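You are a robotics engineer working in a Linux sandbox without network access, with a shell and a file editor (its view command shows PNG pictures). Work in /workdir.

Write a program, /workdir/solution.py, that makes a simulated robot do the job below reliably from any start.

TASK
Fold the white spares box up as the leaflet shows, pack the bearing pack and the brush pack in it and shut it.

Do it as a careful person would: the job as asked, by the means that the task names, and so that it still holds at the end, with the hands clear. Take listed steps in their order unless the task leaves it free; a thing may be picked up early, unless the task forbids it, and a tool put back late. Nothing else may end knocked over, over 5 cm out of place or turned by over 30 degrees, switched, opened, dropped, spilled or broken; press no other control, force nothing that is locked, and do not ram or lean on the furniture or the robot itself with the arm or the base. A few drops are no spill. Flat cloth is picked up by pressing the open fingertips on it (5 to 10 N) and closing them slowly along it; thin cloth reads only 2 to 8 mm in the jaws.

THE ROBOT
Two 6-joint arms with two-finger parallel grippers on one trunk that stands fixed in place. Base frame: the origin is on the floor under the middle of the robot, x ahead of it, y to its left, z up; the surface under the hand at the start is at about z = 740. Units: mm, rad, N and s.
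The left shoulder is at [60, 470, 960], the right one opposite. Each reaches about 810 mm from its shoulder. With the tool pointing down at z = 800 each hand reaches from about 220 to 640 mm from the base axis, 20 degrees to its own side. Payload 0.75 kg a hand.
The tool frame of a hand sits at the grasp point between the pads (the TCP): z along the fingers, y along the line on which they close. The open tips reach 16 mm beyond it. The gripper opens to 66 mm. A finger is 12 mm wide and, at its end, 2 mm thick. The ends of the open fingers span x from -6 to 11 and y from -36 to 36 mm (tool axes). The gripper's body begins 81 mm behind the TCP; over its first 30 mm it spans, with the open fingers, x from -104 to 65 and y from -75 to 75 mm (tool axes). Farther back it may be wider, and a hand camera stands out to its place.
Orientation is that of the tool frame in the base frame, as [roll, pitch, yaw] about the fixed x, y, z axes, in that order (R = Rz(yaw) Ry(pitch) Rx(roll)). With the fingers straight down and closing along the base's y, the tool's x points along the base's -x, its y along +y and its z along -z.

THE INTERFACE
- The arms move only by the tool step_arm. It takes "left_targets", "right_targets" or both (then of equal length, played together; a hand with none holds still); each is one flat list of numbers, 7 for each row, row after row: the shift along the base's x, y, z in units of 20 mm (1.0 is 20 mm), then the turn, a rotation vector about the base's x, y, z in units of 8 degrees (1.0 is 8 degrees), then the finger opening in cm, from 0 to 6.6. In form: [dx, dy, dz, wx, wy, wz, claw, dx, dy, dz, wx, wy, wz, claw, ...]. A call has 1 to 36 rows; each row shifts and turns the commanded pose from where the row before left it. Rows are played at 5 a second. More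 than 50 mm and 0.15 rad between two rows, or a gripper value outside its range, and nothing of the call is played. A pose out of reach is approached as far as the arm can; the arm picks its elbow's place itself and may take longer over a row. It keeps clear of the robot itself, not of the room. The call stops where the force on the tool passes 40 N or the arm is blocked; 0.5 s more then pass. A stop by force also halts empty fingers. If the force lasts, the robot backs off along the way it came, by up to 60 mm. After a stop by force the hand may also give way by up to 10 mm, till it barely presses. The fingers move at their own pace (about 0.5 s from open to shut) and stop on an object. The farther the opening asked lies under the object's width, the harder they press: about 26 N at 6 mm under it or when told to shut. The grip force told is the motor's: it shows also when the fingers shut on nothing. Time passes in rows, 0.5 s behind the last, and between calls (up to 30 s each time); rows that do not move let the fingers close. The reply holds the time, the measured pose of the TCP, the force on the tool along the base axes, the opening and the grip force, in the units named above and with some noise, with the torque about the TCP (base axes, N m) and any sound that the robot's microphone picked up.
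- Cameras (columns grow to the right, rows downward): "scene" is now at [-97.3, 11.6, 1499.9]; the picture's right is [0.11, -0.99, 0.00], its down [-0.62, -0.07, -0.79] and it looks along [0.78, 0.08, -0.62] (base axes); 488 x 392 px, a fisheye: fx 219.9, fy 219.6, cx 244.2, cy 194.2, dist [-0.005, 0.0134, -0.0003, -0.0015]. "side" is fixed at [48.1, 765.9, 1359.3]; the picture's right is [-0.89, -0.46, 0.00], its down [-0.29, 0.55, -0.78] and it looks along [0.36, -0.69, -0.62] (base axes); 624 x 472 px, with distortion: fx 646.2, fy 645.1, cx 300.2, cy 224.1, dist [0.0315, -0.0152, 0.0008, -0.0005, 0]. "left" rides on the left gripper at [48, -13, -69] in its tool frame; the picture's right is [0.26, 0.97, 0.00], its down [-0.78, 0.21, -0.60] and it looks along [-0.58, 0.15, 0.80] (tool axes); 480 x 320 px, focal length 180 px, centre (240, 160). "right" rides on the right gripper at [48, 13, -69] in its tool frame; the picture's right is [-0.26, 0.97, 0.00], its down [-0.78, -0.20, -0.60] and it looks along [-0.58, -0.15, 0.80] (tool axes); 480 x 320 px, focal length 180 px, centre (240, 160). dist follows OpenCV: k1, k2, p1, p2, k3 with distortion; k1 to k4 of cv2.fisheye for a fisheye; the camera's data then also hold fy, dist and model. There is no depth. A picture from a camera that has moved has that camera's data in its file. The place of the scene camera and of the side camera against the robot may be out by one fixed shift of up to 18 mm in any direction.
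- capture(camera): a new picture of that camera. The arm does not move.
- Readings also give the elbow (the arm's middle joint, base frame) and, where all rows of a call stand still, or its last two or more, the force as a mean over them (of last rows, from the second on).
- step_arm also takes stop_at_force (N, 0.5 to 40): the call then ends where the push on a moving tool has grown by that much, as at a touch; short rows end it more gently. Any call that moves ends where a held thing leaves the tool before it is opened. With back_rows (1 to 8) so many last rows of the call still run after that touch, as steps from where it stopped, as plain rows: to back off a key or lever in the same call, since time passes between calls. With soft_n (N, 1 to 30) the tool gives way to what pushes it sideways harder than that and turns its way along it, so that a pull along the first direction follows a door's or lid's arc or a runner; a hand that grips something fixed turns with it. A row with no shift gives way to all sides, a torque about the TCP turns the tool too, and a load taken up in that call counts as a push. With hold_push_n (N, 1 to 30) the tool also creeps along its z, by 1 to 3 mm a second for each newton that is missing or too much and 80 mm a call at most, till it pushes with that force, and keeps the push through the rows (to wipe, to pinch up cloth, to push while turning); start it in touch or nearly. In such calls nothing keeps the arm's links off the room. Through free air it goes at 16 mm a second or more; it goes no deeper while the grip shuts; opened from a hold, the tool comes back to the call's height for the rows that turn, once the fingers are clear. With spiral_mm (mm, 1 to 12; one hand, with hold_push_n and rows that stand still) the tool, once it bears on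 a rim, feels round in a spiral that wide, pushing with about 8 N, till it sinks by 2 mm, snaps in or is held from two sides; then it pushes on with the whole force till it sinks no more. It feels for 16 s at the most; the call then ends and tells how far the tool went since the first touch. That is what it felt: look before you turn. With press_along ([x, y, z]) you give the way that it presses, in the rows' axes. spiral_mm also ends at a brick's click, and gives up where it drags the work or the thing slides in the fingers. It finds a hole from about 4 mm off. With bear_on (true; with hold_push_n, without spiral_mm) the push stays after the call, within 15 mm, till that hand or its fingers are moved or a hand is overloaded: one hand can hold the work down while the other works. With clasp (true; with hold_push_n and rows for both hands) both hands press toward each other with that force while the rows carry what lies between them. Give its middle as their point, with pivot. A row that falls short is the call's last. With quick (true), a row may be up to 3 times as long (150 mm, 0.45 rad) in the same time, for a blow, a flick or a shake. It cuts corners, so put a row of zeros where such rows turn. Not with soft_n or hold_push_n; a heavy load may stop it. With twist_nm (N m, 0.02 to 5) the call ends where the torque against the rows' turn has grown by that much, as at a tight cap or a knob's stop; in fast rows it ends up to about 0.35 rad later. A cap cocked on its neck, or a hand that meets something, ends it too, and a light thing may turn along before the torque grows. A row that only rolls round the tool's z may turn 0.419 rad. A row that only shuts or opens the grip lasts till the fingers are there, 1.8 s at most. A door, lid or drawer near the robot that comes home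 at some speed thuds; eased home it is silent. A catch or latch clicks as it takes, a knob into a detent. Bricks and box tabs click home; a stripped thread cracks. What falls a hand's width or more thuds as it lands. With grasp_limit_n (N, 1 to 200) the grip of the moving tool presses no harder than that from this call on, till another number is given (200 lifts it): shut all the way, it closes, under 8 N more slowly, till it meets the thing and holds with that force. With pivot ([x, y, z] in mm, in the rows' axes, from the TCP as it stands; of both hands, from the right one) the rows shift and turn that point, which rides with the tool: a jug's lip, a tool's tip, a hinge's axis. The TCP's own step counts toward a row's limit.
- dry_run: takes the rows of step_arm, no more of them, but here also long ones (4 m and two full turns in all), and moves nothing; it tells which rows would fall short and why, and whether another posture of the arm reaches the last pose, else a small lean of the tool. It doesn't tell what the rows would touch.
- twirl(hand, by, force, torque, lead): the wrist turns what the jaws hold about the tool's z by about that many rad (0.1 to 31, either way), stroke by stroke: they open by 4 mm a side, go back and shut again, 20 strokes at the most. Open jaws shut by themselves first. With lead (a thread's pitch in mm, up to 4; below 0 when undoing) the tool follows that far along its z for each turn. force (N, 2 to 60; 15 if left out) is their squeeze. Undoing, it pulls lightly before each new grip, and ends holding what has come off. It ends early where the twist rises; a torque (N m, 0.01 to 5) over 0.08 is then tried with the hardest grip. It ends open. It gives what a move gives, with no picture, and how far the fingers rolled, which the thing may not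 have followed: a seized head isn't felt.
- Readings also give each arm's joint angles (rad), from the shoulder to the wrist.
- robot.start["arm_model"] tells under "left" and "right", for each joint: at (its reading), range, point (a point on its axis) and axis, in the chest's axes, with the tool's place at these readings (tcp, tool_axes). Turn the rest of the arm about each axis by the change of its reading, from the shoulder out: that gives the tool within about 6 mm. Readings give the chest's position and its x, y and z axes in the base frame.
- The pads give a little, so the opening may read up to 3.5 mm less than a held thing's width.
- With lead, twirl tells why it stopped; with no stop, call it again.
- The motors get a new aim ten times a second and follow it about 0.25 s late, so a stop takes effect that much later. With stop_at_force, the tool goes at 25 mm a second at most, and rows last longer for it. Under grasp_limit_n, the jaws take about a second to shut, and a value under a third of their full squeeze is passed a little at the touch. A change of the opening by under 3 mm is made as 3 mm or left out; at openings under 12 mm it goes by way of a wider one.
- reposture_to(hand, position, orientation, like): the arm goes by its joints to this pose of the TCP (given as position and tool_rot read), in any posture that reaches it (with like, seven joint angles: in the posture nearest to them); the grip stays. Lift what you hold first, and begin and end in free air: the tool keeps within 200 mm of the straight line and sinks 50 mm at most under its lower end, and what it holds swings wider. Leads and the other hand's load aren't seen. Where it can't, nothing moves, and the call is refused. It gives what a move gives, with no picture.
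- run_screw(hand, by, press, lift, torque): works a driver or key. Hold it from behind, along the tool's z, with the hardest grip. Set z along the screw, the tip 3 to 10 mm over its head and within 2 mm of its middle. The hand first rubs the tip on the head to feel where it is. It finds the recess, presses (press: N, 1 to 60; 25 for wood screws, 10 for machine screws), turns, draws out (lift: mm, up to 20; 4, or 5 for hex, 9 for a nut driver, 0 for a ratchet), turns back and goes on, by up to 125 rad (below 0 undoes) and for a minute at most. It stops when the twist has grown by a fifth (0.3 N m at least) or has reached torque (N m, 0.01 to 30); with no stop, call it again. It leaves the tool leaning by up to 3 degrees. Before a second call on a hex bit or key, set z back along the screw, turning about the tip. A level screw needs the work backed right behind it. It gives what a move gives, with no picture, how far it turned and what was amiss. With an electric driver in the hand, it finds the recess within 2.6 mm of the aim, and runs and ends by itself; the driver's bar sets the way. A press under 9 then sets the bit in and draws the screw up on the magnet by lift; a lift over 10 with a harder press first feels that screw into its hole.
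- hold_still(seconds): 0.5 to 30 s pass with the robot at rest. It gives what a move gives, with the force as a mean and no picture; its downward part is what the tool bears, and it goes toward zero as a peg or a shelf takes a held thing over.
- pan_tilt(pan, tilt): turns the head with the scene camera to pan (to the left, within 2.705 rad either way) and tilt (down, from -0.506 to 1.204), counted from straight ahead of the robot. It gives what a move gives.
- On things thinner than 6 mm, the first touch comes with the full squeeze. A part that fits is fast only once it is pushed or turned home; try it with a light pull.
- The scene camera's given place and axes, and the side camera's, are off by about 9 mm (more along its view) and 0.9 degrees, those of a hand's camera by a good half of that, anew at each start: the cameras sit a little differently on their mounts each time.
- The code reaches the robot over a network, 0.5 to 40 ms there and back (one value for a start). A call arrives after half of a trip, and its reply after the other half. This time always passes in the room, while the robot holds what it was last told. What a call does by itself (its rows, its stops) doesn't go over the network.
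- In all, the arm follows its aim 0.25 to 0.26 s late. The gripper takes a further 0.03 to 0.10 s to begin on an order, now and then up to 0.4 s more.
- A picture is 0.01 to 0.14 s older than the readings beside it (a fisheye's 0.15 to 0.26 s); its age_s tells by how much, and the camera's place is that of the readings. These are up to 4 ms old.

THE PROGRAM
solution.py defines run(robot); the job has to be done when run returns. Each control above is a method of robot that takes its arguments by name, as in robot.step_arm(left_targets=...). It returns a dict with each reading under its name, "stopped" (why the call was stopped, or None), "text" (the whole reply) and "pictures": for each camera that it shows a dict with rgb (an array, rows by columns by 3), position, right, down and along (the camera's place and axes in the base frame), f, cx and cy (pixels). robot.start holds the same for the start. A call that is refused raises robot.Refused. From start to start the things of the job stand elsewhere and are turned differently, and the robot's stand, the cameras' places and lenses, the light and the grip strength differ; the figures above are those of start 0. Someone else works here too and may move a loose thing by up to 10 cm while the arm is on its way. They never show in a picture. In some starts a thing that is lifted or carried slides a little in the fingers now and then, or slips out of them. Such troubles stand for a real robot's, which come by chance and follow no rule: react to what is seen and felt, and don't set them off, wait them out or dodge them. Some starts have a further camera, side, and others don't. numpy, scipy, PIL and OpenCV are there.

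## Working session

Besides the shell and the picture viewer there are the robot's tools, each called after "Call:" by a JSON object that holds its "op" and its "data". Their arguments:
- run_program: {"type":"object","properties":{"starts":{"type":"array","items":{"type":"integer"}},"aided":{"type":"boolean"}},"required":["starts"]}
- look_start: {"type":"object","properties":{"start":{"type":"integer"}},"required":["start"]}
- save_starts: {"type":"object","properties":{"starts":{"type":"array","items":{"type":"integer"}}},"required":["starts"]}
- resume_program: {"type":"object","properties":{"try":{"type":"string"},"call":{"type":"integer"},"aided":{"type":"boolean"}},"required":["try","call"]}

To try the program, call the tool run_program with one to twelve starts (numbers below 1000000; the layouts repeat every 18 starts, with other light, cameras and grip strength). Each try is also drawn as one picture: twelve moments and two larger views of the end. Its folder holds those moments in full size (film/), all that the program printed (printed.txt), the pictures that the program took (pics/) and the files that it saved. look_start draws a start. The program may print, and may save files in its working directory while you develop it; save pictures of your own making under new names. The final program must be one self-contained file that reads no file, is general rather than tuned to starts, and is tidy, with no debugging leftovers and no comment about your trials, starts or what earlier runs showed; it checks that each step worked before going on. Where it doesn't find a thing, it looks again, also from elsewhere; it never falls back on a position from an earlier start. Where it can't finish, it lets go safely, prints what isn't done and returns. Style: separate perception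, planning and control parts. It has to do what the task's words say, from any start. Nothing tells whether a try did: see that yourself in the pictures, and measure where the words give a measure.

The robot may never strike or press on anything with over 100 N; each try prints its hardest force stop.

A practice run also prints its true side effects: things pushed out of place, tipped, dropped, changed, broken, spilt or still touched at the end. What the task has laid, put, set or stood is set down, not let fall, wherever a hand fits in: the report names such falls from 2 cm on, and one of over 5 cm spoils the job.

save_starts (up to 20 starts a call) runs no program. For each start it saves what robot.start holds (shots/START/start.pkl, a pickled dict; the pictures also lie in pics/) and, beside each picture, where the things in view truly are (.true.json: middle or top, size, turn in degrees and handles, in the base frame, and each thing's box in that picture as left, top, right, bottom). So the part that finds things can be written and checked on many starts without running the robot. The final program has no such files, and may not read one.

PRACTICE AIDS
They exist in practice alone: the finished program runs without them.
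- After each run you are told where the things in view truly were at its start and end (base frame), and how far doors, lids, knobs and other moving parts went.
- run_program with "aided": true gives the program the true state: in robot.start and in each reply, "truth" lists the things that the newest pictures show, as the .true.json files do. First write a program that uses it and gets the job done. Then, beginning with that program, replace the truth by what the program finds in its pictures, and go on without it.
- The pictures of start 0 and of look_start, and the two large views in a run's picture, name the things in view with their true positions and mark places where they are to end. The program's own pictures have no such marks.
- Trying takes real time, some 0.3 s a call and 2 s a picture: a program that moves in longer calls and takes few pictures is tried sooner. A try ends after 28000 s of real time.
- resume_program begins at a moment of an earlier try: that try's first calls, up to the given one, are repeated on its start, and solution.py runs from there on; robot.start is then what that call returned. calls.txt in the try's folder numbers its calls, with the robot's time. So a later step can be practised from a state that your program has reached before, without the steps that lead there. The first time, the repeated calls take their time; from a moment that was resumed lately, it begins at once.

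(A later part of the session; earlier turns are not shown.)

```bash
cd /workdir && cat src/c_control.py; cat dev/trace.py; cat dev/build.py; cat dev/lg.sh
```

```text
# ------------------------------------------------------------------------------------------------
# Control: soft arms with joint friction, moved along paths of true tool poses
# ------------------------------------------------------------------------------------------------

FRICTION_BAND = np.array([2.5, 20.5, 9.0, 3.0, 5.0, 3.0]) / 1000      # how far a joint trails
JOINT_STIFFNESS = np.array([165.0, 200.0, 350.0, 57.0, 130.0, 10.0]) * 1000     # N mm per rad
ELBOW_LOAD, WRIST_LOAD, HAND_MOMENT = 8.7, 6.4, 490.0      # weight that the motors don't make up for
FRICTION_PUSH = 6.0      # what the joints' friction adds to the reading of a push
MAX_ROWS, ROW_SHIFT, ROW_TURN = 36, 48.0, 0.145


class Arm:
    """One arm: its readings, its calibration and the pose that it is believed to be told."""

    def __init__(self, side, reply):
        self.side = side
        self.calibration = np.zeros(len(CALIBRATION_SPREAD))
        self.read(reply)
        self.grip = min(self.width, 66.0)
        self.restart()

    def read(self, reply):
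        side = self.side
        rough = np.array(reply[side + "_joint angles"])[[0, 1, 3, 4, 5, 6]] * JOINT_SIGNS[side]
        rotation = Rotation.from_euler("xyz", reply[side + "_tool_rot"]).as_matrix()
        fine = joint_angles(side, make_pose(rotation, reply[side + "_position"]), rough)
        self.q = fine if fine is not None and np.abs(fine - rough).max() < 0.03 else rough
        self.width = reply[side + "_width"]
        self.force = np.array(reply[side + "_force"])

    @property
    def pose(self):
        return true_tool_pose(self.side, self.q, self.calibration)

    @property
    def target(self):
        return true_tool_pose(self.side, self.goal, self.calibration)

    @property
    def lag(self):
        return np.linalg.norm(tip_of(self.pose) - tip_of(self.target))

    def joints_for(self, pose, like=None):
        """The readings at which the tool truly has this pose; None where there are none."""
        shifted = make_pose(pose[:3, :3], pose[:3, 3] - self.calibration[12:15])
        q = joint_angles(self.side, shifted, like)
        if q is None:
            return None
        q = q - self.calibration[:6]
        return q if (q > JOINT_LOW).all() and (q < JOINT_HIGH).all() else None

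    def command_for(self, q, drive, push):
        """The pose to command so that the joints come to q and the fingertips push as asked."""
        pose, axes, points = arm_chain(self.side, q)
        torque = np.cross(axes, tip_of(pose) - points) @ push
        levers = ELBOW_LOAD * (points[2] - np.vstack([points[:2], [points[2]] * 4])) \
            + WRIST_LOAD * (points[3] - points) + HAND_MOMENT * pose[:3, 2]
        torque += np.cross(axes, levers) @ Z
        return tool_pose(self.side, q + FRICTION_BAND * drive + torque / JOINT_STIFFNESS)

    def drive_along(self, q, direction):
        """Which way each joint has to overcome its friction to shift the tool along direction."""
        pose, axes, points = arm_chain(self.side, q)
        jacobian = np.vstack([np.cross(axes, pose[:3, 3] - points).T, axes.T])
        return np.clip(np.linalg.lstsq(jacobian, np.r_[5 * unit(direction), 0, 0, 0], rcond=1e-5)[0] / 0.002, -1, 1)

    def rows_to(self, q, grip, push, drive):
        """Advances the goal by one step and gives the row that commands it."""
        self.goal, self.grip, self.push, self.drive, self.slack = q, grip, push, drive, False
        aim = self.command_for(q, self.drive, push)
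        step, self.aim = step_between(self.aim, aim), aim
        return np.r_[step[:3] / 20, step[3:] / np.radians(8), min(grip, 66) / 10]

    def settle_aim(self, share):
        """Corrects the believed command by what the readings show in free air."""
        seen = self.command_for(self.q, self.drive, self.push)
        self.aim = nudged(self.aim, share * step_between(self.aim, seen))

    def trim_push(self):
        """Corrects the believed command by how much harder the hand presses than it is meant to."""
        way = unit(self.push)
        felt = way * (-self.force @ way - FRICTION_PUSH)
        meant, made = (self.command_for(self.goal, self.drive, push) for push in (self.push, felt))
        self.aim = nudged(self.aim, step_between(meant, made))

    def restart(self):
        """Takes up the readings as the goal, as after a call that was cut short."""
        self.goal, self.push = self.q.copy(), np.zeros(3)
        self.slacken()

    def slacken(self):
        """Notes that the robot has dropped the command; the next row takes the goal and the push up again."""
        self.drive, self.slack = np.zeros(6), True
        self.aim = self.command_for(self.q, self.drive, np.zeros(3))


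class Waypoint:
    """A true tool pose, with the opening and the push to have there; None keeps what was.

    speed is in mm a row. drag is the way that a pressing hand is to overcome its joints' friction.
    """

    def __init__(self, pose=None, grip=None, push=None, speed=30.0, by_joints=False, rows=1, drag=None, fixed=False):
        self.pose, self.grip, self.push, self.drag, self.fixed = pose, grip, push, drag, fixed
        self.speed, self.by_joints, self.rows = speed, by_joints, rows

    def changed(self, **values):
        point = copy.copy(self)
        vars(point).update(values)
        return point

    def placed(self, frame):
        """The waypoint in the base frame, if it was given in this frame."""
        if self.fixed:
            return self
        return self.changed(pose=None if self.pose is None else frame @ self.pose,
                            push=None if self.push is None else frame[:3, :3] @ self.push)


class Hands:
    """Plays waypoints on both arms."""

    def __init__(self, robot):
        self.robot = robot
        self.arms = {side: Arm(side, robot.start) for side in SIDES}
        self.clicked = self.lost_hold = False

    def __getitem__(self, side):
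        return self.arms[side]

    def move(self, free=True, options=None, **paths):
        """Moves the named hands through their waypoints together; tells if all rows were played."""
        holding = {side: Waypoint(rows=2) for side, arm in self.arms.items() if arm.slack and arm.push.any()}
        steps = {side: self.steps(self.arms[side], path) for side, path in {**holding, **paths}.items()}
        count = max(len(track) for track in steps.values())
        rows = {side: [] for side in steps}
        for index in range(count):
            new = {side: self.arms[side].rows_to(*track[min(index, len(track) - 1)])
                   for side, track in steps.items()}
            parts = max(int(max(np.linalg.norm(row[:3]) * 20 / ROW_SHIFT,
                                np.linalg.norm(row[3:6]) * np.radians(8) / ROW_TURN)) + 1
                        for row in new.values())
            for side, row in new.items():
                rows[side] += [np.r_[row[:6] / parts, row[6]]] * parts
        done = self.play(rows, options or {})
        for side in paths:
            if not done:
                self.arms[side].restart()
            elif free:
                self.arms[side].settle_aim(0.6)
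        return done

    def play(self, rows, options):
        for first in range(0, max(map(len, rows.values())), MAX_ROWS):
            targets = {side + "_targets": np.ravel(track[first:first + MAX_ROWS]).tolist()
                       for side, track in rows.items()}
            try:
                reply = self.robot.step_arm(**targets, **options)
            except self.robot.Refused:
                return False
            self.take_in(reply)
            if reply["stopped"]:
                for arm in self.arms.values():
                    arm.slacken()
            if reply["stopped"] or "out of reach" in reply["text"]:
                return False
        return True

    def wait(self, seconds):
        self.take_in(self.robot.hold_still(seconds=seconds))

    def take_in(self, reply):
        for arm in self.arms.values():
            arm.read(reply)
        self.clicked |= "click" in reply["text"]
        self.lost_hold = "left the tool" in reply["text"]

    @staticmethod
    def steps(arm, path):
        """One (joints, opening, push) for each row along the waypoints."""
        q, grip, push, drive = arm.goal, arm.grip, arm.push, arm.drive
        steps = []
        for point in path if isinstance(path, list) else [path]:
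            start = true_tool_pose(arm.side, q, arm.calibration)
            end = start if point.pose is None else point.pose
            step = step_between(start, end)
            first_grip, grip = grip, grip if point.grip is None else point.grip
            first_push, push = push, push if point.push is None else np.asarray(point.push, float)
            first, last = q, arm.joints_for(end, None if point.by_joints else q)
            if last is None:
                raise Failure(f"the {arm.side} hand can't reach {end[:3, 3].round()}")
            swing = np.abs(last - first).max() if point.by_joints else np.linalg.norm(step[3:])
            count = int(np.ceil(max(point.rows, np.linalg.norm(step[:3]) / point.speed, swing / 0.12)))
            first_drive = drive
            for share in np.arange(1, count + 1) / count:
                before = q
                if point.by_joints:
                    q = between(first, last, share)
                else:
                    q = arm.joints_for(nudged(start, share * step), q)
                if q is None:
                    raise Failure(f"the {arm.side} hand can't get to {end[:3, 3].round()}")
                if point.drag is None:
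                    drive = np.clip(drive + (q - before) / 0.002, -1, 1)
                else:
                    drive = between(first_drive, arm.drive_along(last, point.drag), share)
                steps.append((q, between(first_grip, grip, share), between(first_push, push, share), drive))
        return steps

    def close_in(self, side, tolerance=1.5, tries=3):
        """Repeats a hand's last goal until the readings agree with it."""
        arm = self.arms[side]
        for _ in range(tries):
            if arm.lag <= tolerance:
                return
            arm.drive = np.clip(arm.drive + (arm.goal - arm.q) / 0.002, -1, 1)
            self.move(**{side: Waypoint()})
TRACE_REPORT=['look','confirm','calibrate_arms','locate_pack','find_blank','sight_blank','is_packed']
TRACE_SAVE=['clear_packs','fold','fold_ear','fold_front','fold_back_wall','pack','shut']
TRACE_PLAIN=['lift','work','shift_box','let_go','carry_pack','hover_over_pack']
#!/usr/bin/env python
# usage: build.py final | dev [stop=..] [resume=run:n] [skip=k] [exp=file]
import sys,glob
src=''.join(open(f).read() for f in sorted(glob.glob('/workdir/src/*.py')))
if sys.argv[1]=='dev':
    o=dict(a.split('=',1) for a in sys.argv[2:])
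    res=None
    if 'resume' in o: res=[(x.split(':')[0],int(x.split(':')[1])) for x in o['resume'].split(',')]
    src+=f"\nSTOP={o.get('stop')!r}; RESUME={res!r}; SKIP={int(o.get('skip',0))}\n"+open('/workdir/dev/trace.py').read()+open('/workdir/dev/wrap.py').read()
    if 'exp' in o: src+=open(o['exp']).read()
open('/workdir/solution.py','w').write(src); compile(src,'s','exec')
#!/bin/bash
# lg.sh run [from-call] [to-call] [v]
d=$(ls -d /workdir/runs/$1 | head -1)
awk -v a=${2:-0} -v b=${3:-99999} '{n=substr($1,2)+0; if (substr($1,1,1)!="#" || (n>=a && n<=b)) print}' $d/log.txt | sed -E 's/ r[0-9]+ +/ /; s/ +/ /g; s/\[ /[/g; s/\.\]/]/g; s/\. / /g' | if [ -z "$4" ]; then grep -v -e ' free ' -e ' TOUCH ' -e sight_blank -e '-- work' -e locate_pack; else cat; fi | cut -c1-230
```

```bash
cd /workdir && cat dev/rehearse.py dev/reh.sh; ls dev tmp old runs | head -150
```

```text
import sys; sys.path.insert(0,'/workdir/dev')
from lib import *
import camlib
class FakeRobot:
    Refused=KeyError
    def __init__(s,start): s.start=start
    def __getattr__(s,n): raise RuntimeError('robot call '+n)
def surface(box):
    return box.rim_points()
class Dry(Job):
    verbose=False
    def __init__(s,i):
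        st=camlib.load(i); super().__init__(FakeRobot(st)); th=camlib.truth(i)
        s.box=Box(camlib.boxT(th)); v=View(st['pictures']['scene']); b,_=find_box(v,s.box,[yaw_of(s.box.pose)])
        v.pose=nudged(v.pose,np.r_[s.box.pose[:3,3]-b.pose[:3,3],0,0,0]); Fit([v],s.box,1e-3,{},6); v.balance_on(s.box)
        s.planner.table=Table(v,s.box); s.packs={n:flat_pose(*th[n]['centre'][:2],np.radians(th[n]['yaw']),740) for n in PACK_SIZES}
        s.hands.move=s.move; s.hands.wait=s.wait; s.hands.close_in=lambda *a,**k:None; s.t=0; s.out=[]; s.tag=''; s.inbox=set(); s.warn={}
        for h in SIDES:
            a=s.hands[h]; a.q=a.goal=a.joints_for(RESTS[h].pose); a.settle_aim=lambda x:None; a.trim_push=lambda:None
    def wait(s,t): s.t+=t
    def move(s,free=True,options=None,**paths):
        n=0
        for h,p in paths.items():
            a=s.hands[h]; steps=Hands.steps(a,p); n=max(n,len(steps)); p=p if isinstance(p,list) else [p]
            if p[0].by_joints:
                rim=surface(s.box); o=s.hands[other(h)]; oh=s.planner.hand(other(h),o.goal,o.grip)
                for q,g,_,_ in steps:
                    hd=s.planner.hand(h,q,g); c=outside_blocks(hd[1],apply(inverse(hd[0]),rim)).min(); z=hd[2][:,2].min()-740
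                    for k,v,lim in (('box',c,12),('table',z,25),('room',s.planner.room_margin(hd),0),('hands',s.planner.gap_between(hd,oh),10)):
                        if v<lim: key=(s.tag,h[0],k); s.warn[key]=min(s.warn.get(key,99),round(v))
            a.goal,a.grip,a.push,a.drive=steps[-1]; a.q=a.goal; a.width=a.grip
        s.t+=0.2*n+0.55
        return True
    def perform(s,moves,frame=None):
        moves=[copy.copy(m) for m in moves]
        for m in moves: m.width=None
        super().perform(moves,frame)
    def view(s,c): s.t+=0.3; return None
    def confirm(s,side): pass
    def look(s,unsure=None,thorough=False): s.close_view(list(unsure or {}))
    def locate_pack(s,n): s.go_to_rest(*SIDES); return s.packs[n]
    def carry_pack(s,name,pose,goal,height):
        t=s.tag; s.tag='carry'; s.cur=pose; super().carry_pack(name,pose,goal,height); s.packs[name]=s.planner.pack_hold(name,pose,goal,height)[1]; s.out.append(name[:2]+str(s.planner.pack_hold(name,pose,goal,height)[0])+pstr(s.packs[name])); s.tag=t
        if height>60: s.inbox.add(name)
    def is_packed(s,n): return n in s.inbox
    def shift_box(s,goal,*a):
        s.out.append(f'[{s.tag}>{goal[0,3]:.0f},{goal[1,3]:.0f},{np.degrees(yaw_of(goal)):.0f}]'); super().shift_box(goal,*a)
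    def let_go(s): s.out.append('LETGO'); s.go_to_rest(*SIDES)
    def achieve(s,what,done,attempt,*a,**k):
        s.tag=next((SHORT[n] for n in sorted(SHORT,key=len,reverse=True) if n in what),what[4:12])+('^' if 'lift' in what else '')
        def att(c):
            try:
                attempt(c)
                if 'front wall' in what: s.locked=LOCKED_FOLDS; s.box=s.box.folded(LOCKED_FOLDS)
            except Failure as e: s.out.append(f'!{s.tag}:{e}'); raise
        super().achieve(what,done,att,*a,**k)
G=Job.carry_pack.__globals__
if __name__=='__main__':
    for i in map(int,sys.argv[1:] or range(18)):
        d=Dry(i); G['find_pack']=lambda *a:d.cur; t=time.process_time(); T=d.planner.table
        print(i,pstr(d.box.pose),'near',T.near,'right',T.right,'far',T.far.min(),end=' ')
        st=d.stages()[1:]; d.stages=lambda:st; d.do_all(); print('sim %.0fs cpu %.0fs'%(d.t,time.process_time()-t),' '.join(d.out)); print('    ',' '.join(f'{a}/{h}/{k}={v}' for (a,h,k),v in d.warn.items()),flush=True)
#!/bin/bash
cd /workdir; for i in "0 1 2" "3 4 5" "6 7 8" "9 10 11" "12 13 14" "15 16 17"; do OMP_NUM_THREADS=1 python dev/rehearse.py $i > "tmp/reh_${i%% *}.txt" 2>&1 & done; wait; for i in 0 3 6 9 12 15; do cat tmp/reh_$i.txt; done | grep -v '^ *$' | sed -E 's/,740.0//g; s/\.0//g' | cut -c1-330
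dev:
__pycache__
build.py
camlib.py
clear.py
dry.py
ed.py
explib.py
grip.py
harness.py
kin.py
lg.sh
lib.py
mont.py
plot.py
reh.sh
rehearse.py
t_track.py
trace.py
unused.py
wrap.py

old:
clear.py
harness.py
src_v1
src_v2

runs:
002_start4
003_start0
004_start0
005_start7
006_start3
006_start8
007_start7
008_start7
009_start7
010_start7
011_start7
012_start7
013_start7
014_start7
015_start7
016_start7
017_start7
018_start7
019_start7
020_start7
021_start7
022_start7
023_start7
024_start7
025_start7
026_start7
027_start7
028_start7
029_start7
030_start7
031_start7
032_start7
033_start7
034_start7
035_start7
036_start7
037_start7
038_start7
039_start7
040_start7
041_start7
042_start7
043_start1
043_start12
043_start13
043_start6
044_start0
044_start12
044_start3
044_start7
045_start0
045_start12
045_start3
045_start7
046_start7
047_start19
047_start20
047_start21
047_start24
047_start30
047_start31
048_start19
048_start20
048_start21
048_start22
048_start23
048_start24
048_start28
048_start31
048_start33
048_start35
049_start18
049_start19
049_start24
049_start25
049_start26
049_start27
049_start29
049_start32
049_start33
049_start34
049_start35
050_start18
050_start25
050_start26
050_start27
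050_start29
050_start34
050_start37
050_start39
050_start49
050_start53
051_start25
051_start26
051_start27
051_start40
051_start41
051_start42
051_start46
051_start48
051_start53
051_start55
052_start108
052_start109
052_start110
052_start111
052_start112
052_start113
052_start114
052_start115
052_start116
052_start117
052_start118
052_start119
053_start110
053_start114
053_start120
053_start121
053_start122
053_start123
053_start124
```

```bash
cd /workdir && ls -t tmp | head -60; cat dev/wrap.py; cat dev/explib.py | head -80
```

```text
m.png
m059.png
m058.png
final_v2.py
x57.py
e57.py
x56.py
reh_3.txt
reh_0.txt
reh_12.txt
reh_15.txt
reh_9.txt
reh_6.txt
e55.py
t13.py
final_v1.py
t12.py
e5.py
t11.py
t10.py
e4.py
e3.py
g2.py
g1.py
t9.py
e2.py
t8.py
t7.py
e1.py
t6.py
t5.py
t4.py
r1.txt
r2.txt
t3.py
t2.py
t1.py
sag4.py
sag3.py
sagdata.pkl
sag2.py
sag.py
id5.py
id4.py
fits.pkl
flat2.py
flat.py
id3.py
id2.py
id.py
side.png
left.png


# ================= DEV WRAPPER =================
import pickle, time, traceback, glob, os
np.set_printoptions(suppress=True,precision=1,linewidth=220)
SHORT={'left side':'L','right side':'R','left front ear':'LF','right front ear':'RF','left back ear':'LB','right back ear':'RB','front wall':'F','wall top':'T','inner wall':'I','back wall':'B','lid':'D','left lid wing':'LW','right lid wing':'RW','lid flap':'K'}
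class Stop(Exception): pass
class Proxy:
    def __init__(s,robot):
        s._r=robot; s.start=robot.start; s.Refused=robot.Refused; s.n=0; s.pics=[]; s.th={}; s.tag=''; s.f=open('log.txt','w'); s.last=robot.start; s.upd(robot.start); s.job=None; s.t0=time.time(); s.rec=[]
    def upd(s,r):
        for t in r.get('truth') or []: s.th[t['name'].replace('white spares box ','')]=dict(t,n=s.n)
    def log(s,*a): print(f"#{s.n} t{s.last.get('clock',0):.0f} r{time.time()-s.t0:.0f}",*a,file=s.f,flush=True)
    def angles(s): return ' '.join(f"{SHORT.get(n,n)}={t['now']:.0f}" for n,t in s.th.items() if 'now' in t and abs(t['now'])>0.5)
    def truebox(s):
        th=s.th; P={'left side':(-81.5,0),'right side':(81.5,0),'front wall':(0,-81.5),'back wall':(0,81.5),'white spares box':(0,0)}
        ks=[k for k in P if k in th]
        if not ks: return None
        n=max(th[k]['n'] for k in ks); ks=[k for k in ks if th[k]['n']==n]
        if len(ks)<2:
            b=th['white spares box']; return flat_pose(b['centre'][0],b['centre'][1],np.radians(b['yaw']),740)
        A=np.array([P[k] for k in ks]); B=np.array([th[k].get('pivot',th[k]['centre'])[:2] for k in ks])
        a=A-A.mean(0); b=B-B.mean(0); yaw=np.arctan2((a[:,0]*b[:,1]-a[:,1]*b[:,0]).sum(),(a*b).sum())
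        return flat_pose(*(B.mean(0)-turn(Z*yaw)[:2,:2]@A.mean(0)),yaw,740)
    def __getattr__(s,name):
        if name.startswith('__'): raise AttributeError(name)
        def call(**k):
            r=getattr(s._r,name)(**k); s.n+=1; s.upd(r)
            if name=='capture':
                j=s.job; c=k['camera']
                s.pics.append(dict(tag=s.tag,cam=c,n=s.n,pic=r['pictures'][c],truth=copy.deepcopy(s.th),box=copy.deepcopy(j.box),scene_pose=j.scene_pose,
                    arms={h:copy.deepcopy(j.hands[h]) for h in SIDES}))
            elif name!='dry_run':
                s.last=r; s.rec.append((s.n,name,k,{a:b for a,b in r.items() if a not in('pictures','truth')}))
                extra=[l for l in r['text'].split('\n') if not l.startswith(('clock','left_','right_','chest','head','left joints','right joints','stops so far'))]
                if extra: s.log('   !!',*extra)
            return r
        return call
def pstr(P): return '-' if P is None else f"({P[0,3]:.1f},{P[1,3]:.1f},{P[2,3]:.1f},{np.degrees(yaw_of(P)):.1f})"
def plain(o):
    if isinstance(o,(Box,Arm,Table)): return {'__c':type(o).__name__,**{k:plain(v) for k,v in vars(o).items()}}
    if isinstance(o,dict): return {k:plain(v) for k,v in o.items()}
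    if isinstance(o,list): return [plain(v) for v in o]
    return o
def unplain(o):
    if isinstance(o,dict):
        d={k:unplain(v) for k,v in o.items()}
        if '__c' in d:
            c=globals()[d.pop('__c')]; x=c.__new__(c); vars(x).update(d); return x
        return d
    if isinstance(o,list): return [unplain(v) for v in o]
    return o
class DevJob(Job):
    depth=0
    def __init__(s,robot):
        r=Proxy(robot); super().__init__(r); r.job=s; s.log=r.log
        move=s.hands.move
        def logged(free=True,options=None,**paths):
            ok=move(free,options,**paths)
            Ti=inverse(s.box.pose) if s.box else np.eye(4); o=''
            for h in paths:
                a=s.hands[h]; tip=apply(Ti,tip_of(a.pose))
                o+=f" {h[0]} tip{tip} lag{tip-apply(Ti,tip_of(a.target))} F{(Ti[:3,:3]@a.force).round()} w{a.width:.1f}"
            s.log('    ','free' if free else 'TOUCH',o,'|',r.angles() if not free else '', '' if ok else 'STOPPED')
            return ok
        s.hands.move=logged
    def stages(s): return super().stages()[SKIP:]
    def report(s,tag):
        r=s.robot; tb=r.truebox(); d=''
        if tb is not None and s.box is not None: d=str((step_between(tb,s.box.pose)*[1,1,1,57,57,57])[[0,1,2,5]])
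        s.log('  >>',tag,pstr(s.box.pose) if s.box else '','err',d,' '.join(f"{SHORT[n]}={a:.0f}/{r.th.get(n,{}).get('now',np.nan):.0f}" for n,a in (s.box.angles.items() if s.box else ()) if n in SHORT and (abs(a)>0.5 or abs(r.th.get(n,{}).get('now',0))>2)))
    def save(s,name):
        s.hands.wait(0.5)
        d={k:v for k,v in vars(s).items() if k not in('robot','hands','planner','log')}
        pickle.dump(plain(dict(job=d,arms=s.hands.arms,table=s.planner.table,n=s.robot.n,th=s.robot.th)),open(f"ck_{s.robot.n}.pkl",'wb')); s.log('CHECKPOINT',name,'call',s.robot.n)
    def load(s,run,n):
        d=unplain(pickle.load(open(f'/workdir/runs/{run}/ck_{n}.pkl','rb')))
        vars(s).update(d['job']); s.hands.arms=d['arms']; s.planner.table=d['table']; s.robot.n=d['n']; s.robot.th=d['th']
    def finish(s):
        pickle.dump(plain(s.robot.pics),open('pics.pkl','wb')); pickle.dump(s.robot.rec,open('rec.pkl','wb'))
def traced(name,report=False,save=False):
    f=getattr(Job,name,None)
    if f is None: return
    def g(s,*a,**k):
        tag=name+' '+' '.join(str(x) for x in a if isinstance(x,(str,int,float)))
        s.robot.tag=tag
        if save:
            if STOP and tag.startswith(STOP): s.save(tag); raise Stop()
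            s.save(tag)
        elif not report: s.log('--',tag)
        t=time.process_time()
        try: out=f(s,*a,**k)
        except Failure as e: s.log('  FAIL in',tag,':',e); raise
        if report: s.report(tag+(' cpu%.1f'%(time.process_time()-t))+(' -> '+pstr(out) if isinstance(out,np.ndarray) and out.shape==(4,4) else ''))
        return out
    setattr(DevJob,name,g)
for _n in TRACE_REPORT: traced(_n,report=True)
for _n in TRACE_SAVE: traced(_n,save=True)
for _n in TRACE_PLAIN: traced(_n)
_Fit=Fit.__init__
def _fit(s,*a,**k):
    _Fit(s,*a,**k)
    if JOB: JOB[0].log('      fit',s.agreeing,s.opposing)
JOB=[]
Fit.__init__=_fit
_run=run
def run(robot):
    job=DevJob(robot); JOB[:]=[job]
    if RESUME:
        clock=lambda r,n:next(x[3]['clock'] for x in pickle.load(open(f'/workdir/runs/{r}/rec.pkl','rb')) if x[0]==n)
        job.load(*min(RESUME,key=lambda c:abs(clock(*c)-robot.start['clock'])))
    try:
        if 'experiment' in globals(): experiment(job)
        else: job.do_all()
    except Stop: job.log('STOP')
    except Exception: job.log(traceback.format_exc()[-1500:]); print('EXC')
    job.report('end')
    job.finish()
import numpy as np, pickle, time
from scipy.spatial.transform import Rotation as Rot, Slerp
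np.set_printoptions(suppress=True,precision=1,linewidth=200)
H=('left','right')
def rot(r): return Rot.from_euler('xyz', r).as_matrix()
def RA(ax,d): return Rot.from_rotvec(np.array(ax,float)/np.linalg.norm(ax)*np.radians(d)).as_matrix()
def unit(v): v=np.array(v,float); return v/np.linalg.norm(v)
def frame(z,y):
    z=unit(z); y=np.array(y,float); y=unit(y-z*(y@z)); return np.column_stack([np.cross(y,z),y,z])
DOWN=np.diag([-1.,1,-1])
SHORT={'left side':'L','right side':'R','left front ear':'LF','right front ear':'RF','left back ear':'LB','right back ear':'RB','front wall':'F','wall top':'T','inner wall':'I','back wall':'B','lid':'D','left lid wing':'LW','right lid wing':'RW'}
class Exp:
    def __init__(s,robot):
        s.r=robot; s.last=robot.start; s.f=open('log.txt','w')
        s.p={h:np.array(robot.start[h+'_position'],float) for h in H}
        s.R={h:rot(robot.start[h+'_tool_rot']) for h in H}
        s.g={h:robot.start[h+'_width']/10 if robot.start[h+'_width']<65 else 6.6 for h in H}
        s.g={h:min(6.6,max(0,v)) for h,v in s.g.items()}
        s.th={}; s.T=np.eye(4); s.upd(robot.start); s.setT(); s.pics=[]
    def log(s,*a): print(*a,file=s.f,flush=True)
    def upd(s,r):
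        for t in r.get('truth') or []: s.th[t['name'].replace('white spares box ','')]=t
    def setT(s):
        if 'white spares box' not in s.th: return
        b=s.th['white spares box']; a=np.radians(b['yaw'])
        s.T=np.eye(4); s.T[:3,:3]=Rot.from_euler('z',a).as_matrix(); s.T[:3,3]=[b['centre'][0],b['centre'][1],740]
    def W(s,p): return s.T[:3,:3]@np.array(p,float)+s.T[:3,3]
    def WR(s,R): return s.T[:3,:3]@R
    def B(s,p): return (np.array(p,float)-s.T[:3,3])@s.T[:3,:3]
    def state(s):
        b=s.th.get('white spares box',{})
        return f"box {b.get('centre')} yaw {b.get('yaw')} tilt {b.get('tilt')} | "+' '.join(f"{SHORT.get(n,n)}={t['now']:.0f}" for n,t in s.th.items() if 'now' in t and abs(t['now'])>0.5)
    def rows(s,h,way,step,astep):
        out=[]
        for w in way:
            p=np.array(w[0],float); R=w[1]; g=w[2] if len(w)>2 and w[2] is not None else s.g[h]
            d=p-s.p[h]; r=Rot.from_matrix(R@s.R[h].T).as_rotvec()
            n=int(max(1,np.ceil(np.linalg.norm(d)/step),np.ceil(np.linalg.norm(r)/astep)))
            out+=[list(d/n/20)+list(r/n/np.radians(8))+[g]]*n
            s.p[h]=p; s.R[h]=R; s.g[h]=g
        return out
    def go(s,tag='',left=None,right=None,step=30,astep=0.12,box=True,still=0,**k):
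        rows={}
        for h,way in (('left',left),('right',right)):
            if way is None: continue
            if isinstance(way,tuple): way=[way]
            if box: way=[(s.W(w[0]),s.WR(w[1]))+tuple(w[2:]) for w in way]
            rows[h]=s.rows(h,way,step,astep)
        n=max(len(v) for v in rows.values())+still
        for h in rows: rows[h]+=[[0]*6+[s.g[h]]]*(n-len(rows[h]))
        for i in range(0,n,36):
            s.last=r=s.r.step_arm(**{h+'_targets':[float(x) for row in v[i:i+36] for x in row] for h,v in rows.items()},**k)
            s.upd(r)
            if r['stopped'] or 'out of reach' in r['text']:
                for h in rows: s.p[h]=np.array(r[h+'_position'],float); s.R[h]=rot(r[h+'_tool_rot'])
                break
        s.rep(tag,rows)
        return r
    def tip(s,h): return s.B(np.array(s.last[h+'_position'])+rot(s.last[h+'_tool_rot'])[:,2]*16)
    def rep(s,tag,hs=H):
        r=s.last; o=f"[{r['clock']}] {tag}:"
        for h in hs:
            e=Rot.from_matrix(rot(r[h+'_tool_rot'])@s.R[h].T).as_rotvec()
            o+=f" {h[0]} tip{s.tip(h)} lag{(np.array(r[h+'_position'])-s.p[h])@s.T[:3,:3]} {np.degrees(np.linalg.norm(e)):.1f}d F{np.array(r[h+'_force'])@s.T[:3,:3]} w{r[h+'_width']}"
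        if r['stopped']: o+=' STOP '+str(r['stopped'])
        extra=[l for l in r['text'].split('\n') if not l.startswith(('clock','left_','right_','chest','head','left joints','right joints'))]
        s.log(o,*extra)
    def cap(s,*cams,tag=''):
        for c in cams:
            r=s.r.capture(camera=c); s.upd(r); s.pics.append((tag,c,r))
        s.log('   >>',tag,s.state())
        pickle.dump(s.pics,open('pics.pkl','wb'))
def tipat(p,R,g=None):
    return (np.array(p,float)-16*R[:,2],R,g)
```

```bash
cd /workdir && ls tmp | grep -i -e leaf -e png | head -50; ls start0/pics; cat shots/0/pics/000_scene.true.json 2>/dev/null | head -c 3000
```

```text
left.png
m.png
m058.png
m059.png
side.png
000_left.json
000_left.png
000_right.json
000_right.png
000_scene.json
000_scene.png
000_side.json
000_side.png
{"time_s": 0.0, "things": [{"name": "white spares box", "centre": [426.0, 119.0, 741.0], "size": [163.0, 163.0, 3.0], "yaw": -10.0, "tilt": 0, "foot_top_z": [740.0, 743.0], "box": [207, 240, 257, 280]}, {"name": "bearing pack", "centre": [370.0, -135.0, 748.0], "size": [100.0, 48.0, 17.0], "yaw": -9.0, "tilt": 0, "foot_top_z": [740.0, 757.0], "box": [287, 261, 302, 287]}, {"name": "white spares box inside", "top": [427.0, 121.0, 743.0], "size": [136.0, 126.0], "yaw": -10.0}, {"name": "brush pack", "centre": [488.0, -161.0, 748.0], "size": [84.0, 42.0, 17.0], "yaw": -16.0, "tilt": 0, "foot_top_z": [740.0, 757.0], "box": [292, 241, 307, 261]}, {"name": "white spares box left side", "centre": [319.0, 138.0, 741.0], "moves": "turns", "axis": [0.17, 0.98, 0.0], "pivot": [346.0, 133.0, 741.0], "now": -0.0, "shut_open": [90.0, 0.0], "box": [202, 269, 245, 292]}, {"name": "white spares box back wall", "centre": [445.0, 227.0, 741.0], "moves": "turns", "axis": [0.98, -0.17, 0.0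], "pivot": [441.0, 199.0, 741.0], "now": -0.0, "shut_open": [90.0, 0.0], "box": [193, 238, 221, 270]}, {"name": "white spares box left back ear", "centre": [338.0, 244.0, 741.0], "handles": [[352.0, 264.0, 741.0]], "moves": "turns", "axis": [0.98, -0.17, 0.0], "pivot": [332.0, 215.0, 741.0], "now": 0.0, "shut_open": [90.0, 0.0], "box": [190, 267, 208, 281]}, {"name": "white spares box front wall", "centre": [407.0, 11.0, 741.0], "moves": "turns", "axis": [-0.98, 0.17, 0.0], "pivot": [412.0, 39.0, 741.0], "now": -0.0, "shut_open": [90.0, 0.0], "box": [247, 248, 269, 284]}, {"name": "white spares box left front ear", "centre": [300.0, 32.0, 741.0], "handles": [[307.0, 8.0, 741.0]], "moves": "turns", "axis": [-0.98, 0.17, 0.0], "pivot": [305.0, 61.0, 741.0], "now": -0.0, "shut_open": [90.0, 0.0], "box": [242, 280, 261, 294]}, {"name": "white spares box right side", "centre": [534.0, 100.0, 741.0], "moves": "turns", "axis": [-0.17, -0.98, 0.0], "pivot": [507.0, 105.0, 741.0], "now": -0.0, "shut_open": [90.0, 0.0], "box": [221, 232, 258, 248]}, {"name": "white spares box right back ear", "centre": [552.0, 206.0, 741.0], "handles": [[552.0, 229.0, 741.0]], "moves": "turns", "axis": [0.98, -0.17, 0.0], "pivot": [548.0, 177.0, 741.0], "now": 0.0, "shut_open": [90.0, 0.0], "box": [209, 231, 225, 241]}, {"name": "white spares box lid", "centre": [463.0, 329.0, 741.0], "moves": "turns", "axis": [0.98, -0.17, 0.0], "pivot": [450.0, 254.0, 741.0], "now": 0.0, "shut_open": [90.0, 0.0], "box": [163, 230, 210, 266]}, {"name": "white spares box left lid wing", "centre": [367.0, 349.0, 741.0], "handles": [[352.0, 366.0, 741.0]], "moves": "turns", "axis": [0.17, 0.98, 0.0], "pivot": [388.0, 343.0, 741.0], "now": 0.0, "shut_open": [90.0, 0.0], "box": [163, 256, 195, 271]}, {"name": "white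 spares box wall top", "centre": [402.0, -19.0, 741.0], "moves": "turns", "axis": [-0.98, 0.17, 0.0], "pivot": [402.0, -15.0, 741.0], "now": -0.0, "shut_open": [90.0, 0.0], "box": [261, 251, 270, 283]}, {"name": "whit
```

```bash
cd /workdir && cat dev/lib.py dev/ed.py; sed -n 1,400p src/b_perception.py | sed -n '/^class Fit/,/^def find_box/p' | head -170
```

```text
import glob,pickle,time,sys
for _f in sorted(glob.glob('/workdir/src/*.py')):
    exec(compile(open(_f).read(),_f,'exec'))
np.set_printoptions(suppress=True,precision=1,linewidth=200)
SHORT={'left side':'L','right side':'R','left front ear':'LF','right front ear':'RF','left back ear':'LB','right back ear':'RB','front wall':'F','wall top':'T','inner wall':'I','back wall':'B','lid':'D','left lid wing':'LW','right lid wing':'RW','lid flap':'K'}
LONG={v:k for k,v in SHORT.items()}
def unplain(o):
    if isinstance(o,dict):
        d={k:unplain(v) for k,v in o.items()}
        if '__c' in d:
            c=globals()[d.pop('__c')]; x=c.__new__(c); vars(x).update(d); return x
        return d
    if isinstance(o,list): return [unplain(v) for v in o]
    return o
def pics(run): return unplain(pickle.load(open(glob.glob(f'/workdir/runs/{run}*')[0]+'/pics.pkl','rb')))
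def ck(run,n=None):
    fs=sorted(glob.glob(glob.glob(f'/workdir/runs/{run}*')[0]+f'/ck_{n or "*"}.pkl')); return unplain(pickle.load(open(fs[0],'rb')))
def pstr(P): return '-' if P is None else f"({P[0,3]:.1f},{P[1,3]:.1f},{P[2,3]:.1f},{np.degrees(yaw_of(P)):.1f})"
def mkview(p,scene_pose=None):
    c=p['cam']
    if c=='scene': return View(p['pic'],p['scene_pose'] if scene_pose is None else scene_pose)
    a=p['arms'][c]; return View(p['pic'],true_camera_pose(c,a.q,a.calibration))
def tile(ims,cols,path='/workdir/tmp/m.png'):
    h=max(i.shape[0] for i in ims); w=max(i.shape[1] for i in ims)
    ims=[np.pad(i,((0,h-i.shape[0]),(0,w-i.shape[1]),(0,0))) for i in ims]
    while len(ims)%cols: ims.append(ims[0]*0)
    cv2.imwrite(path,np.vstack([np.hstack(ims[i:i+cols]) for i in range(0,len(ims),cols)]))
def rundir(run): return glob.glob(f'/workdir/runs/{run}')[0]
def pics(run): return unplain(pickle.load(open(rundir(run)+'/pics.pkl','rb')))
def pic(run,n): return next(p for p in pics(run) if p['n']==n)
def jobview(p,near=-1e9):
    v=mkview(p); v.table=None; v.balance_on(p['box'])
    for side in SIDES:
        a=p['arms'][side]; b=hand_blocks(side,a.width); v.blank_out(apply(a.pose,block_points(b[5:] if side==p['cam'] else b)))
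    return v
def trueangles(p): return {n:t['now'] for n,t in p['truth'].items() if 'now' in t}
def raw(p,sc=2,g=0.8):
    im=p['pic']['rgb'][...,::-1]; im=np.clip(255*(im/max(np.percentile(im,99.5),1))**g,0,255).astype(np.uint8)
    return cv2.resize(im,None,fx=sc,fy=sc,interpolation=cv2.INTER_CUBIC)
def drawedges(im,e,sc=2):
    for p,a,o,l in zip(e.pixels,e.agreeing,e.opposing,e.lined):
        if np.isfinite(p).all(): cv2.circle(im,tuple(np.int32((p+.5)*sc)),2,((255,255,0) if l else (0,255,0)) if a else (0,0,255) if o else (255,0,255),-1)
    return im
P,C,D,J,M,G='/workdir/src/b_perception.py','/workdir/src/c_control.py','/workdir/src/d_planning.py','/workdir/src/e_job.py','/workdir/src/a_model.py','/workdir/src/a_geometry.py'
def sub(f,a,b):
    s=open(f).read(); assert s.count(a)==1,(f,a,s.count(a)); open(f,'w').write(s.replace(a,b))
def between(f,a,b,new):
    s=open(f).read(); assert s.count(a)==1,(f,a,s.count(a)); i=s.index(a); j=s.index(b,i+1); open(f,'w').write(s[:i]+new+s[j:])
class Fit:
    """The box and the views' cameras, moved till the model's edges lie on those in the pictures.

    The spreads tell how far the box's place, each named fold and the cameras may be off.
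    The views' poses are changed in place.
    """

    def __init__(self, views, box, place_spread, fold_spreads, camera_spread):
        self.box, self.names = box, list(fold_spreads)
        self.shared = 3 + len(self.names)
        self.spreads = np.r_[place_spread, place_spread, place_spread / 200, list(fold_spreads.values()),
                             np.tile(camera_spread * np.array([1, 1, 1, 0.004, 0.004, 0.004]), len(views))]
        self.change = np.zeros(len(self.spreads))
        widest = max(place_spread, camera_spread, *fold_spreads.values())
        for reach in (36, 26, 18, 12, 8, 5, 3, 3):
            if reach <= max(2.5 * widest, 5):
                self.improve(views, reach)
        self.edges = [Edges(view, self.box, 3) for view in views]
        self.agreeing = sum(len(set(edges.cells(edges.agreeing))) for edges in self.edges)
        self.opposing = sum(len(set(edges.cells(edges.opposing))) for edges in self.edges)

    def good(self, doubt=0.4):
        """Whether enough edges agree, and at most this share of that number is missing."""
        return self.agreeing >= 30 and self.opposing < doubt * self.agreeing

    def improve(self, views, reach):
        slopes, shifts = [], []
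        for index, view in enumerate(views):
            edges = Edges(view, self.box, reach)
            own = edges.slopes(self.names)[edges.found]
            rows = np.zeros((len(own), len(self.spreads)))
            rows[:, :self.shared] = own[:, :-6]
            rows[:, self.shared + 6 * index:][:, :6] = own[:, -6:]
            slopes.append(rows * self.spreads)
            shifts.append(edges.shift[edges.found])
        slopes, shifts = np.vstack(slopes), np.concatenate(shifts)
        step = np.zeros(len(self.spreads))
        for scale in np.geomspace(reach / 2, max(0.6, reach / 6), 5):
            weighted = slopes.T / (1 + ((shifts - slopes @ step) / scale) ** 2) / max(1, scale) ** 2
            self.information = weighted @ slopes + np.eye(len(step))
            step = np.linalg.solve(self.information, weighted @ shifts - self.change)
        self.change += step
        step = step * self.spreads
        for view, nudge in zip(views, step[self.shared:].reshape(-1, 6)):
            view.pose = self.box.pose @ nudged(inverse(self.box.pose) @ view.pose, nudge)
        self.box = Box(self.box.pose @ flat_pose(*step[:3], 0), self.box.angles)
        for name, more in zip(self.names, step[3:]):
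            self.box.angles[name] += more

    def seen_from(self, view, camera, spot):
        """The box's level pose if the view was taken from this camera pose, true near a spot on the table."""
        tilted = camera @ inverse(view.pose) @ self.box.pose
        local = apply(inverse(self.box.pose), spot)
        pose = flat_pose(0, 0, yaw_of(tilted), self.box.pose[2, 3])
        pose[:2, 3] = (apply(tilted, local) - apply(pose, local))[:2]
        return pose

    def camera_information(self):
        """What the last view alone tells about its camera's pose."""
        return (self.information[-6:, -6:] - 0.99 * np.eye(6)) / np.outer(self.spreads[-6:], self.spreads[-6:])


def best_folds(views, box, ranges):
    """The angles within these ranges at which the box explains the views best, and their lead over others."""
    grid = np.array(list(itertools.product(*(np.arange(low, high + 1, 2.0 + len(ranges))
                                             for low, high in ranges.values()))))
    scores = np.array([sum(Edges(view, box.folded(dict(zip(ranges, angles))), 3).evidence() for view in views)
                       for angles in grid])
    scores -= np.minimum(np.abs(grid - [box.angles[name] for name in ranges]).max(1) / 4, 6)
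    best = grid[scores.argmax()]
    return dict(zip(ranges, best)), scores.max() - scores[np.abs(grid - best).max(1) > 10].max()


def calibrate(sightings, box, calibrations):
    """Fits both arms' calibrations and the box's pose to (side, joints, camera pose, information)."""
    count = len(CALIBRATION_SPREAD)
    wobble = np.diag(np.array([0.5] * 3 + [0.003] * 3) ** 2)
    weights = [np.linalg.cholesky(np.linalg.inv(0.5 * np.linalg.inv(information) + wobble)).T
               for *_, information in sightings]

    def unpack(values):
        arms = {side: values[4 + k * count:4 + (k + 1) * count] * CALIBRATION_SPREAD
                for k, side in enumerate(SIDES)}
        return flat_pose(values[0], values[1], values[2] / 200, values[3]), arms

    def misses(values):
        pose, arms = unpack(values)
        to_box = inverse(pose)
        seen = [weight @ step_between(camera, to_box @ true_camera_pose(side, q, arms[side]))
                for (side, q, camera, _), weight in zip(sightings, weights)]
        return np.concatenate([*seen, values[4:], (values[:2] - box[:2, 3]) / 15, [(values[3] - TABLE_Z) / 2]])

    start = np.concatenate([[box[0, 3], box[1, 3], yaw_of(box) * 200, box[2, 3]],
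                            *(calibrations[side] / CALIBRATION_SPREAD for side in SIDES)])
    fit = least_squares(misses, start, loss="soft_l1", f_scale=2.0, max_nfev=12, x_scale="jac")
    return *unpack(fit.x), np.linalg.norm(fit.fun[:6 * len(sightings)].reshape(-1, 6), axis=1)


# ------------------------------------------------------------------------------------------------
# Perception: the packs and the table
# ------------------------------------------------------------------------------------------------

def shape_moments(polygon):
    """The middle, the direction of the long axis and the area of a polygon's convex hull."""
    moments = cv2.moments(cv2.convexHull(np.float32(polygon)))
    area = max(moments["m00"], 1e-6)
    axis = np.arctan2(2 * moments["mu11"], moments["mu20"] - moments["mu02"]) / 2
    return np.array([moments["m10"], moments["m01"]]) / area, axis, area


def find_pack(view, name, low, high, cell, level=TABLE_Z):
    """The pose of a pack that lies at level between two corners of the table; None if it isn't seen."""
    xs, ys = np.arange(low[0], high[0], cell), np.arange(low[1], high[1], cell)
    mask = np.uint8(is_pack(name, view.top_view(xs, ys)))
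    mask = cv2.morphologyEx(mask, cv2.MORPH_CLOSE, np.ones((int(12 / cell) | 1,) * 2, np.uint8))
    mask = cv2.morphologyEx(mask, cv2.MORPH_OPEN, np.ones((int(6 / cell) | 1,) * 2, np.uint8))
    best = (0.45, None)
    for contour in cv2.findContours(mask, cv2.RETR_EXTERNAL, cv2.CHAIN_APPROX_SIMPLE)[0]:
        middle, axis, area = shape_moments(contour[:, 0, ::-1] * cell + [xs[0], ys[0]])
        place, yaw = middle, axis
        for _ in range(3):
            corners = apply(flat_pose(*place, yaw, level), cuboid_corners(PACK_SIZES[name]))
            drawn_middle, drawn_axis, drawn_area = shape_moments(view.onto_table(corners))
            place, yaw = place + 0.9 * (middle - drawn_middle), yaw + wrap(2 * (axis - drawn_axis)) / 2
        likeness = min(area / drawn_area, drawn_area / area)
        if likeness > best[0]:
            best = (likeness, flat_pose(*place, wrap(2 * yaw) / 2, level))
    return best[1]


class Table:
    """The free part of the table: x from its front edge to what stands at the back, y from its right edge."""

    def __init__(self, view, blank):
        cell = 4.0
        xs, ys = np.arange(180, 900, cell), np.arange(-700, 400, cell)
        top = view.top_view(xs, ys)
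        bare = is_table(top)
        front = bare[:, (ys > -400) & (ys < 300)].mean(1)
        self.near = xs[np.argmax(np.minimum(front[:-3], front[3:]) > 0.2)] + 12
        right = bare[(xs > self.near + 20) & (xs < self.near + 250)].mean(0)
        self.right = ys[np.argmax(np.minimum(right[:-5], right[5:]) > 0.4)]
        other = np.uint8(~bare & (top.min(2) > 0.5))
        for corners in blank.corners():
            outline = np.int32((corners[:, 1::-1] - [ys[0], xs[0]]) / cell)
            cv2.fillConvexPoly(other, outline, 0)
            cv2.polylines(other, [outline], True, 0, 7)
        other = cv2.morphologyEx(other, cv2.MORPH_OPEN, np.ones((5, 5), np.uint8))
        rows, columns = np.nonzero(other[:, ys > -300] & (xs > self.near + 250)[:, None])
        self.ys, self.far = ys[ys > -300], np.full((ys > -300).sum(), xs[-1])
        np.minimum.at(self.far, columns, xs[rows])

    def is_free(self, places):
        return (places[:, 0] > self.near) & (places[:, 0] < np.interp(places[:, 1], self.ys, self.far) - 25)

    def room_behind(self, points):
        """How far these points lie in front of what stands at the back of the table."""
        return (np.interp(points[:, 1], self.ys, self.far) - points[:, 0]).min()
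```

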